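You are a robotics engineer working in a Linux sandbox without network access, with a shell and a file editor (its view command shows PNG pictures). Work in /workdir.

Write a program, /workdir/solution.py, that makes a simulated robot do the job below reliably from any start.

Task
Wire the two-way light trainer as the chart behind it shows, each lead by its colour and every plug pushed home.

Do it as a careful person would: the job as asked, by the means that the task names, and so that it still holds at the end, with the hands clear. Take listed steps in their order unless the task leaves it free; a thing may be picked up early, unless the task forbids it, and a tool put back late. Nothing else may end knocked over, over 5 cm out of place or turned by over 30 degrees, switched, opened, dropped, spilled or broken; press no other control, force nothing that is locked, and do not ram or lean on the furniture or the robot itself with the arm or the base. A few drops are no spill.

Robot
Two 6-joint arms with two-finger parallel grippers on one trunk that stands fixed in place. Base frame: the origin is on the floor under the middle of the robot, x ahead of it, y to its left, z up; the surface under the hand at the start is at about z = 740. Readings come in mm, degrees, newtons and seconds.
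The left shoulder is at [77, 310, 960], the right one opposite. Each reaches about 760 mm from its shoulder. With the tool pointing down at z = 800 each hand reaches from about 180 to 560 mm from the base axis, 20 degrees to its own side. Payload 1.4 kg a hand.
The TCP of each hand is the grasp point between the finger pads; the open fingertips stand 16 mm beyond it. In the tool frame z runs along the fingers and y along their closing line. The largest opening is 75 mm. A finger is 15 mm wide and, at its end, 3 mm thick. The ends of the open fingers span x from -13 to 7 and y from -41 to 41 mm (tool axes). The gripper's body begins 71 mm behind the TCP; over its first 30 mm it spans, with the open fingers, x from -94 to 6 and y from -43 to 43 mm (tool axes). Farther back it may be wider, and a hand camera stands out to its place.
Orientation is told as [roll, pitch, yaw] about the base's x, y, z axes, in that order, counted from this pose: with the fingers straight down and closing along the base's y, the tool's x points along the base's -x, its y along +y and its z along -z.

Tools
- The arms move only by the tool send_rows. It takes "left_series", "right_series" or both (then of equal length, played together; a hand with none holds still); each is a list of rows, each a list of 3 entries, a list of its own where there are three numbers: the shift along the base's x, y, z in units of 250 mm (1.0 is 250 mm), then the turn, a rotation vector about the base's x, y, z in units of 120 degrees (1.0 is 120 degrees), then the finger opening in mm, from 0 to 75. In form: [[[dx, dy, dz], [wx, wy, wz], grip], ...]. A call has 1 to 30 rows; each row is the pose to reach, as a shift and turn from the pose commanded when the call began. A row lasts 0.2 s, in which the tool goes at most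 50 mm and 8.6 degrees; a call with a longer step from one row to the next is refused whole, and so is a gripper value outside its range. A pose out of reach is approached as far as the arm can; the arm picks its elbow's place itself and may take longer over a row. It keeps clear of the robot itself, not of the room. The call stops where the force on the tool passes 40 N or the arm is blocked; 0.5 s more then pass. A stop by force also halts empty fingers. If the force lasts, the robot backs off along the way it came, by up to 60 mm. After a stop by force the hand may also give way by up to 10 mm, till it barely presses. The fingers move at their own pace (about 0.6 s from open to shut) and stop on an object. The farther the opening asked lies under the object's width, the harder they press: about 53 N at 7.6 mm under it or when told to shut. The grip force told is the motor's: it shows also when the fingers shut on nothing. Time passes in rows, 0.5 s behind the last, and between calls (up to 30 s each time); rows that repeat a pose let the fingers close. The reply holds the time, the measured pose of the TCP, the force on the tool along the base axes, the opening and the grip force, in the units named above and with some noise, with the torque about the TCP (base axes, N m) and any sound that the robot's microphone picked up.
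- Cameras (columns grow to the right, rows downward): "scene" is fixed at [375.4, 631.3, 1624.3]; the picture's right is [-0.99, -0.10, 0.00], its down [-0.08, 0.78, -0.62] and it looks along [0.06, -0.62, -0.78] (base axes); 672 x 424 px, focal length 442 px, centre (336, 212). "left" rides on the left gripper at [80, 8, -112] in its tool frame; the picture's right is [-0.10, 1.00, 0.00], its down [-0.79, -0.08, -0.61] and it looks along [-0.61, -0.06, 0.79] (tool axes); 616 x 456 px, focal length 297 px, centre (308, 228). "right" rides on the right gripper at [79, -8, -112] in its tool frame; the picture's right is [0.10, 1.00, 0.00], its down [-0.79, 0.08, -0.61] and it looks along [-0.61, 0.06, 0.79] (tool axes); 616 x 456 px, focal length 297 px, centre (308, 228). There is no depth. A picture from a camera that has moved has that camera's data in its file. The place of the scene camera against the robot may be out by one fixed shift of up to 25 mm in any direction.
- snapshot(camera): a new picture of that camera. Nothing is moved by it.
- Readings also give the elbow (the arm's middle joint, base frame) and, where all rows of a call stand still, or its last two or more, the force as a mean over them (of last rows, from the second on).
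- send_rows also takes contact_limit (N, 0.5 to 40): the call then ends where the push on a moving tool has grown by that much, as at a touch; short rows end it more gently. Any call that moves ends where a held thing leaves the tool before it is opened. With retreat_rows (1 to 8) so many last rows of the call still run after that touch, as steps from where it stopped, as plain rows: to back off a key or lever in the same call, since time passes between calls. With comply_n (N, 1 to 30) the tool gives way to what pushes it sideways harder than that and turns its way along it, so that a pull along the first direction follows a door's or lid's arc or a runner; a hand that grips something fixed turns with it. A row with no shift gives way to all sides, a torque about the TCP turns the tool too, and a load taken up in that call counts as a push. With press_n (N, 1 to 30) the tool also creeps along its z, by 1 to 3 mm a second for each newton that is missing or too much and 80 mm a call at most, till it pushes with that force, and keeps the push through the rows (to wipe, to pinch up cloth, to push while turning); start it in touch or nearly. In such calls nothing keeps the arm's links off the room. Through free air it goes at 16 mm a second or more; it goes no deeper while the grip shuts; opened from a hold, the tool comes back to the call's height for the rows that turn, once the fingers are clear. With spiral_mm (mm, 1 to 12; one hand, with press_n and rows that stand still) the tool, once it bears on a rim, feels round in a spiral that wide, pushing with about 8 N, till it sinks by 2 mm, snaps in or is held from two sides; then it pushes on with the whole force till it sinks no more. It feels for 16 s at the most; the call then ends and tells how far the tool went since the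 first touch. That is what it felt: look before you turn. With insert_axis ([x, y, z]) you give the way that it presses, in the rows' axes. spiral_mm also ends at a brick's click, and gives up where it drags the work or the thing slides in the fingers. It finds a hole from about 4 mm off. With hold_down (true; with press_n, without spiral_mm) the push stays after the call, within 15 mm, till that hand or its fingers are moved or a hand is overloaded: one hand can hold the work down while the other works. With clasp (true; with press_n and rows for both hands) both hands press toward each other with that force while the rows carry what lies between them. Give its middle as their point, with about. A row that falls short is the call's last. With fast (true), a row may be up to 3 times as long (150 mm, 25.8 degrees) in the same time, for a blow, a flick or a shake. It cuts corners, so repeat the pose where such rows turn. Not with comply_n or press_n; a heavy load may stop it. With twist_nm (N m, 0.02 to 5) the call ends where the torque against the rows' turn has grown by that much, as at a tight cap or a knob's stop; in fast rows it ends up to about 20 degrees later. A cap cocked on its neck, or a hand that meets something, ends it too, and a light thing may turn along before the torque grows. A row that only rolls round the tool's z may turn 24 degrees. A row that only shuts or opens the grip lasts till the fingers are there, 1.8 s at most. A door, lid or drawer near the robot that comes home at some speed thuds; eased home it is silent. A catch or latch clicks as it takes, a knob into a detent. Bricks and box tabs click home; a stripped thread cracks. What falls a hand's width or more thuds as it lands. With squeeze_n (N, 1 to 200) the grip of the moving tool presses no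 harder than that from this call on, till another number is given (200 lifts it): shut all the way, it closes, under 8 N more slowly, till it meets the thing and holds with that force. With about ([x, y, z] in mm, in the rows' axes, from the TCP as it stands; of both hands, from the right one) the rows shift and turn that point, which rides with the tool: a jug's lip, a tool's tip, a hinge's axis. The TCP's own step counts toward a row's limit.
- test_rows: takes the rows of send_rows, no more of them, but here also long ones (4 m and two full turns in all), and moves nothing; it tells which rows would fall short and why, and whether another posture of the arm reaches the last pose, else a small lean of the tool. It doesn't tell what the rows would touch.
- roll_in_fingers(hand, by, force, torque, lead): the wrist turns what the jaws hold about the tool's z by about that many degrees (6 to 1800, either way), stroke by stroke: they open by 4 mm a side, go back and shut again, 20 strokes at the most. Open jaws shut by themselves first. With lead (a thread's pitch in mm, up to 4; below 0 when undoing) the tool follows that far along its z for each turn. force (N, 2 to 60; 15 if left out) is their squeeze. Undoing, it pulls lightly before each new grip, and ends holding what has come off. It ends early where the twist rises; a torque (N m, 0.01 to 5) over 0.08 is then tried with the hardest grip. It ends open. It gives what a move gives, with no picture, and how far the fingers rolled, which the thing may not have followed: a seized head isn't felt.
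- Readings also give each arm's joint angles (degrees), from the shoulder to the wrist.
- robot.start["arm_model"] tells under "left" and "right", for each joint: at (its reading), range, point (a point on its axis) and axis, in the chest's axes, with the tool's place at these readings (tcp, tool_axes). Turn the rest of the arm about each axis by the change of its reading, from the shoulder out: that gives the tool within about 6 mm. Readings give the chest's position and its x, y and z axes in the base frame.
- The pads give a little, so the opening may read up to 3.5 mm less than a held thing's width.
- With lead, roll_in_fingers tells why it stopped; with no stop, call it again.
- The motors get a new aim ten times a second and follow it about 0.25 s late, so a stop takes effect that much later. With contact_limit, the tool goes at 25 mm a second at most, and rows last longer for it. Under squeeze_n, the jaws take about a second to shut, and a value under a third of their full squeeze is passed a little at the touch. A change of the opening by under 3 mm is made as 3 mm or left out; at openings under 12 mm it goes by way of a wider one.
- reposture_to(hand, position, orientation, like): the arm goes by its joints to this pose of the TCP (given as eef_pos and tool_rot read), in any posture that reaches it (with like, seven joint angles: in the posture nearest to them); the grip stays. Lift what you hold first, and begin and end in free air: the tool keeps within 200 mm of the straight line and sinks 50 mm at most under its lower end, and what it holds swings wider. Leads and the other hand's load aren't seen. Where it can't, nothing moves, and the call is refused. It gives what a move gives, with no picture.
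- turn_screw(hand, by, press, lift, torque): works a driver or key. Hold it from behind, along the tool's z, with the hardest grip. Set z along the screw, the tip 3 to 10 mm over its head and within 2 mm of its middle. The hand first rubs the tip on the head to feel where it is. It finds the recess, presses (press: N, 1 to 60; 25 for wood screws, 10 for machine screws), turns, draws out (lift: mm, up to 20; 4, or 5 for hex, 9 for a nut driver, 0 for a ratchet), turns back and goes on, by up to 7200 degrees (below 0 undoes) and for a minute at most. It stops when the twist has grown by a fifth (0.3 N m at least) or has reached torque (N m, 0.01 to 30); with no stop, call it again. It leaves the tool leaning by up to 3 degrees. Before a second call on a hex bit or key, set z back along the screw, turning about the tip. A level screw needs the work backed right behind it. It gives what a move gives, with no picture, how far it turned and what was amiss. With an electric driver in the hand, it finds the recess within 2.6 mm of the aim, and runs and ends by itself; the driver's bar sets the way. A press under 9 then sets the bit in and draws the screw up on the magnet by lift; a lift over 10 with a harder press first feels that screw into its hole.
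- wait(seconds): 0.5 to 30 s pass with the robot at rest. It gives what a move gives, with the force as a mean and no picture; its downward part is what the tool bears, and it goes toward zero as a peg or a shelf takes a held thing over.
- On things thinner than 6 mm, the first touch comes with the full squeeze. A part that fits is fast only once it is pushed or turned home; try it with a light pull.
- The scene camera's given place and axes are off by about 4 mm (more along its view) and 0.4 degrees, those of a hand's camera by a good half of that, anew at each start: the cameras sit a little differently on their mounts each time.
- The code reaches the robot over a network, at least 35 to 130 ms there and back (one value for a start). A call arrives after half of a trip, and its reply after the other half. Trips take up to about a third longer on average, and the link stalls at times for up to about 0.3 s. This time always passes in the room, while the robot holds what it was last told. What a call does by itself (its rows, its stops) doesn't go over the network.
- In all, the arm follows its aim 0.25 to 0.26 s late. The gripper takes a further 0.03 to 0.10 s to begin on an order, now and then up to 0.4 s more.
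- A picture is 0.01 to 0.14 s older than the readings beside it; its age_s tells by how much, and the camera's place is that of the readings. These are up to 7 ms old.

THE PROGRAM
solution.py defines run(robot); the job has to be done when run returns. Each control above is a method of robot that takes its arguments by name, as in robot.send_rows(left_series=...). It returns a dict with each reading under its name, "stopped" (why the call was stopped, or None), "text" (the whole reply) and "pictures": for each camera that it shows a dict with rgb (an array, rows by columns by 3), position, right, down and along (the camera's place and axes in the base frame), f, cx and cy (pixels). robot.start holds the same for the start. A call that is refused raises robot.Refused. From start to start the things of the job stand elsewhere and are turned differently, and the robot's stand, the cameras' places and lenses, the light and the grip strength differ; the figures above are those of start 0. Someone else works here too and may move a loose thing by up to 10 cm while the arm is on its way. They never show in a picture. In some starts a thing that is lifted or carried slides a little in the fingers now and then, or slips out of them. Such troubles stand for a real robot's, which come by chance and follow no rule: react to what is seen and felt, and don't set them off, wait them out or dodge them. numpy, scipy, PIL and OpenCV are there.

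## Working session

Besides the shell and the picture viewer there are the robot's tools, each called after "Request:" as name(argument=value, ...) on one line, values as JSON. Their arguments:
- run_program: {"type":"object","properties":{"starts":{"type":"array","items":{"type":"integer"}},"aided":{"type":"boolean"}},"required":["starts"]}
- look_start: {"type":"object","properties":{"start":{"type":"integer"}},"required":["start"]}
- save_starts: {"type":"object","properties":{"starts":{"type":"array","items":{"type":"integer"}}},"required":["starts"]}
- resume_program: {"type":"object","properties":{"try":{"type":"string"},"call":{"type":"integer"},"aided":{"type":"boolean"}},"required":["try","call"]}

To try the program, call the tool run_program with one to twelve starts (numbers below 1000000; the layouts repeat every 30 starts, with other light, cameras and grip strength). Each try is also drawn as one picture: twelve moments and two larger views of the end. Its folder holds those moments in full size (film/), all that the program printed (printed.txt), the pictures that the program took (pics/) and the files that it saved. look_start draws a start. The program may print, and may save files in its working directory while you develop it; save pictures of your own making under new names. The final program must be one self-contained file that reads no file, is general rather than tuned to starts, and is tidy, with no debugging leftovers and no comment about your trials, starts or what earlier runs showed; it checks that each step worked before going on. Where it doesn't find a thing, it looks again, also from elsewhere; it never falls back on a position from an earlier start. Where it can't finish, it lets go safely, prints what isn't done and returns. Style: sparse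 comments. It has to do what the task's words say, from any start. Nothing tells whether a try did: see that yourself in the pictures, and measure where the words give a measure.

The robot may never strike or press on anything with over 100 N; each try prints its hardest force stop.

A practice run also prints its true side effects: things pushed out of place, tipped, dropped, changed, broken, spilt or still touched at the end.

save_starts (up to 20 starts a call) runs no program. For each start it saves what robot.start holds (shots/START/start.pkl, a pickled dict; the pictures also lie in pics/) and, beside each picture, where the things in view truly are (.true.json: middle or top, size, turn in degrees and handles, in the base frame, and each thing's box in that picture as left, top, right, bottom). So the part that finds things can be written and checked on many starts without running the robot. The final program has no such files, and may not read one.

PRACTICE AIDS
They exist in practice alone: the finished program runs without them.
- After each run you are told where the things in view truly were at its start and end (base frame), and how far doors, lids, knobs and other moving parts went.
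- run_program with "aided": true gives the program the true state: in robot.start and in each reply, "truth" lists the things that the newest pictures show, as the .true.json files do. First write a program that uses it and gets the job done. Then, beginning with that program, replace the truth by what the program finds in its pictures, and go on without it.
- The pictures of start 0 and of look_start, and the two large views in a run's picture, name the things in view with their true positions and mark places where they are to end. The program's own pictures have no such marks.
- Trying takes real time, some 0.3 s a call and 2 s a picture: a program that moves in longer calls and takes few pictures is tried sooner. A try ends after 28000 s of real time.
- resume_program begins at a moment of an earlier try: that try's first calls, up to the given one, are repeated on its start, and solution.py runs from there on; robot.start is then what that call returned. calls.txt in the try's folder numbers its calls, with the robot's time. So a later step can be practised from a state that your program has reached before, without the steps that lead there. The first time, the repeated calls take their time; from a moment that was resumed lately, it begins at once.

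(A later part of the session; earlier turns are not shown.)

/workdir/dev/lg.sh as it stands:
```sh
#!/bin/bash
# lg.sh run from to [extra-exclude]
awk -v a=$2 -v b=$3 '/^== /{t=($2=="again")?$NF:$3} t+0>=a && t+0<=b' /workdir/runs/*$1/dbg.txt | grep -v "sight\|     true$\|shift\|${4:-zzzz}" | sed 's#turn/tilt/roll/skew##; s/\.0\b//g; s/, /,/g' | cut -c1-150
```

Request:
run_program(starts=[47,48], aided=true)

```text
start 47: the program ran to its end; ended at 2128 s after 1453 calls; force stops 1, the hardest at 40 N; side effects: tw green lead a on the floor; tw green lead b on the floor; picture: runs/030_start47/film.png
truly, at the start (base frame, mm): brown patch lead middle [743.0, -177.0, 743.0]; brown plug middle [691.0, -269.0, 746.0], turned 138.0 degrees; brown plug middle [657.0, -238.0, 746.0], turned 138.0 degrees; black patch lead middle [151.0, -754.0, 743.0]; black plug middle [211.0, -667.0, 746.0], turned -48.0 degrees; black plug middle [242.0, -701.0, 746.0], turned -48.0 degrees; grey patch lead middle [623.0, -79.0, 743.0]; grey plug middle [627.0, -184.0, 746.0], turned 169.0 degrees; grey plug middle [581.0, -176.0, 746.0], turned 169.0 degrees; orange patch lead middle [82.0, -694.0, 743.0]; orange plug middle [149.0, -612.0, 746.0], turned -52.0 degrees; orange plug middle [177.0, -649.0, 746.0], turned -52.0 degrees; blue patch lead middle [175.0, -515.0, 742.0]; blue plug middle [271.0, -393.0, 746.0], turned -46.0 degrees; blue plug middle [302.0, -426.0, 746.0], turned -46.0 degrees; green patch lead middle [622.0, -143.0, 745.0]
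truly, at the end (base frame, mm): brown patch lead middle [401.0, -255.0, 760.0]; brown plug middle [492.0, -304.0, 780.0], turned -135.0 degrees; brown plug middle [454.0, -342.0, 780.0], turned -135.0 degrees; black patch lead middle [324.0, -336.0, 769.0]; black plug middle [365.0, -431.0, 780.0], turned 46.0 degrees; black plug middle [429.0, -367.0, 780.0], turned -135.0 degrees; grey patch lead middle [303.0, -354.0, 761.0]; grey plug middle [403.0, -393.0, 780.0], turned -134.0 degrees; grey plug middle [339.0, -456.0, 780.0], turned -135.0 degrees; orange patch lead middle [231.0, -426.0, 760.0]; orange plug middle [314.0, -482.0, 780.0], turned -135.0 degrees; orange plug middle [276.0, -520.0, 780.0], turned -135.0 degrees; blue patch lead middle [316.0, -390.0, 760.0]; blue plug middle [518.0, -278.0, 780.0], turned -135.0 degrees; blue plug middle [246.0, -540.0, 779.0], turned -136.0 degrees; green patch lead middle [399.0, -194.0, 3.0]
Not done: green to socket 1, green to socket 12, blue to socket 11

start 48: the program ran to its end; ended at 1306 s after 848 calls; force stops 0; side effects: none; picture: runs/030_start48/film.png
truly, at the start (base frame, mm): brown patch lead middle [580.0, 295.0, 743.0]; brown plug middle [620.0, 197.0, 746.0], turned -171.0 degrees; brown plug middle [574.0, 190.0, 746.0], turned -171.0 degrees; black patch lead middle [594.0, -558.0, 743.0]; black plug middle [557.0, -459.0, 746.0], turned 8.0 degrees; black plug middle [602.0, -453.0, 746.0], turned 8.0 degrees; grey patch lead middle [448.0, 291.0, 743.0]; grey plug middle [503.0, 200.0, 746.0], turned -161.0 degrees; grey plug middle [459.0, 186.0, 746.0], turned -161.0 degrees; orange patch lead middle [430.0, -493.0, 743.0]; orange plug middle [462.0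, -393.0, 746.0], turned -30.0 degrees; orange plug middle [502.0, -416.0, 746.0], turned -30.0 degrees; blue patch lead middle [390.0, -304.0, 742.0]; blue plug middle [454.0, -163.0, 746.0], turned -33.0 degrees; blue plug middle [493.0, -188.0, 746.0], turned -33.0 degrees; green patch lead middle [484.0, 206.0, 744.0]
truly, at the end (base frame, mm): brown patch lead middle [412.0, 6.0, 764.0]; brown plug middle [513.0, 33.0, 780.0], turned -90.0 degrees; brown plug middle [513.0, -21.0, 780.0], turned -90.0 degrees; black patch lead middle [415.0, -103.0, 764.0]; black plug middle [513.0, -57.0, 780.0], turned -90.0 degrees; black plug middle [513.0, -147.0, 780.0], turned -90.0 degrees; grey patch lead middle [425.0, -135.0, 758.0]; grey plug middle [513.0, -183.0, 780.0], turned -90.0 degrees; grey plug middle [513.0, -93.0, 780.0], turned -77.0 degrees; orange patch lead middle [412.0, -244.0, 764.0]; orange plug middle [513.0, -219.0, 780.0], turned -90.0 degrees; orange plug middle [513.0, -273.0, 780.0], turned -90.0 degrees; blue patch lead middle [433.0, -120.0, 767.0]; blue plug middle [513.0, 69.0, 780.0], turned -90.0 degrees; blue plug middle [513.0, -309.0, 780.0], turned -90.0 degrees; green patch lead middle [407.0, -126.0, 759.0]
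All plugs are home.
```

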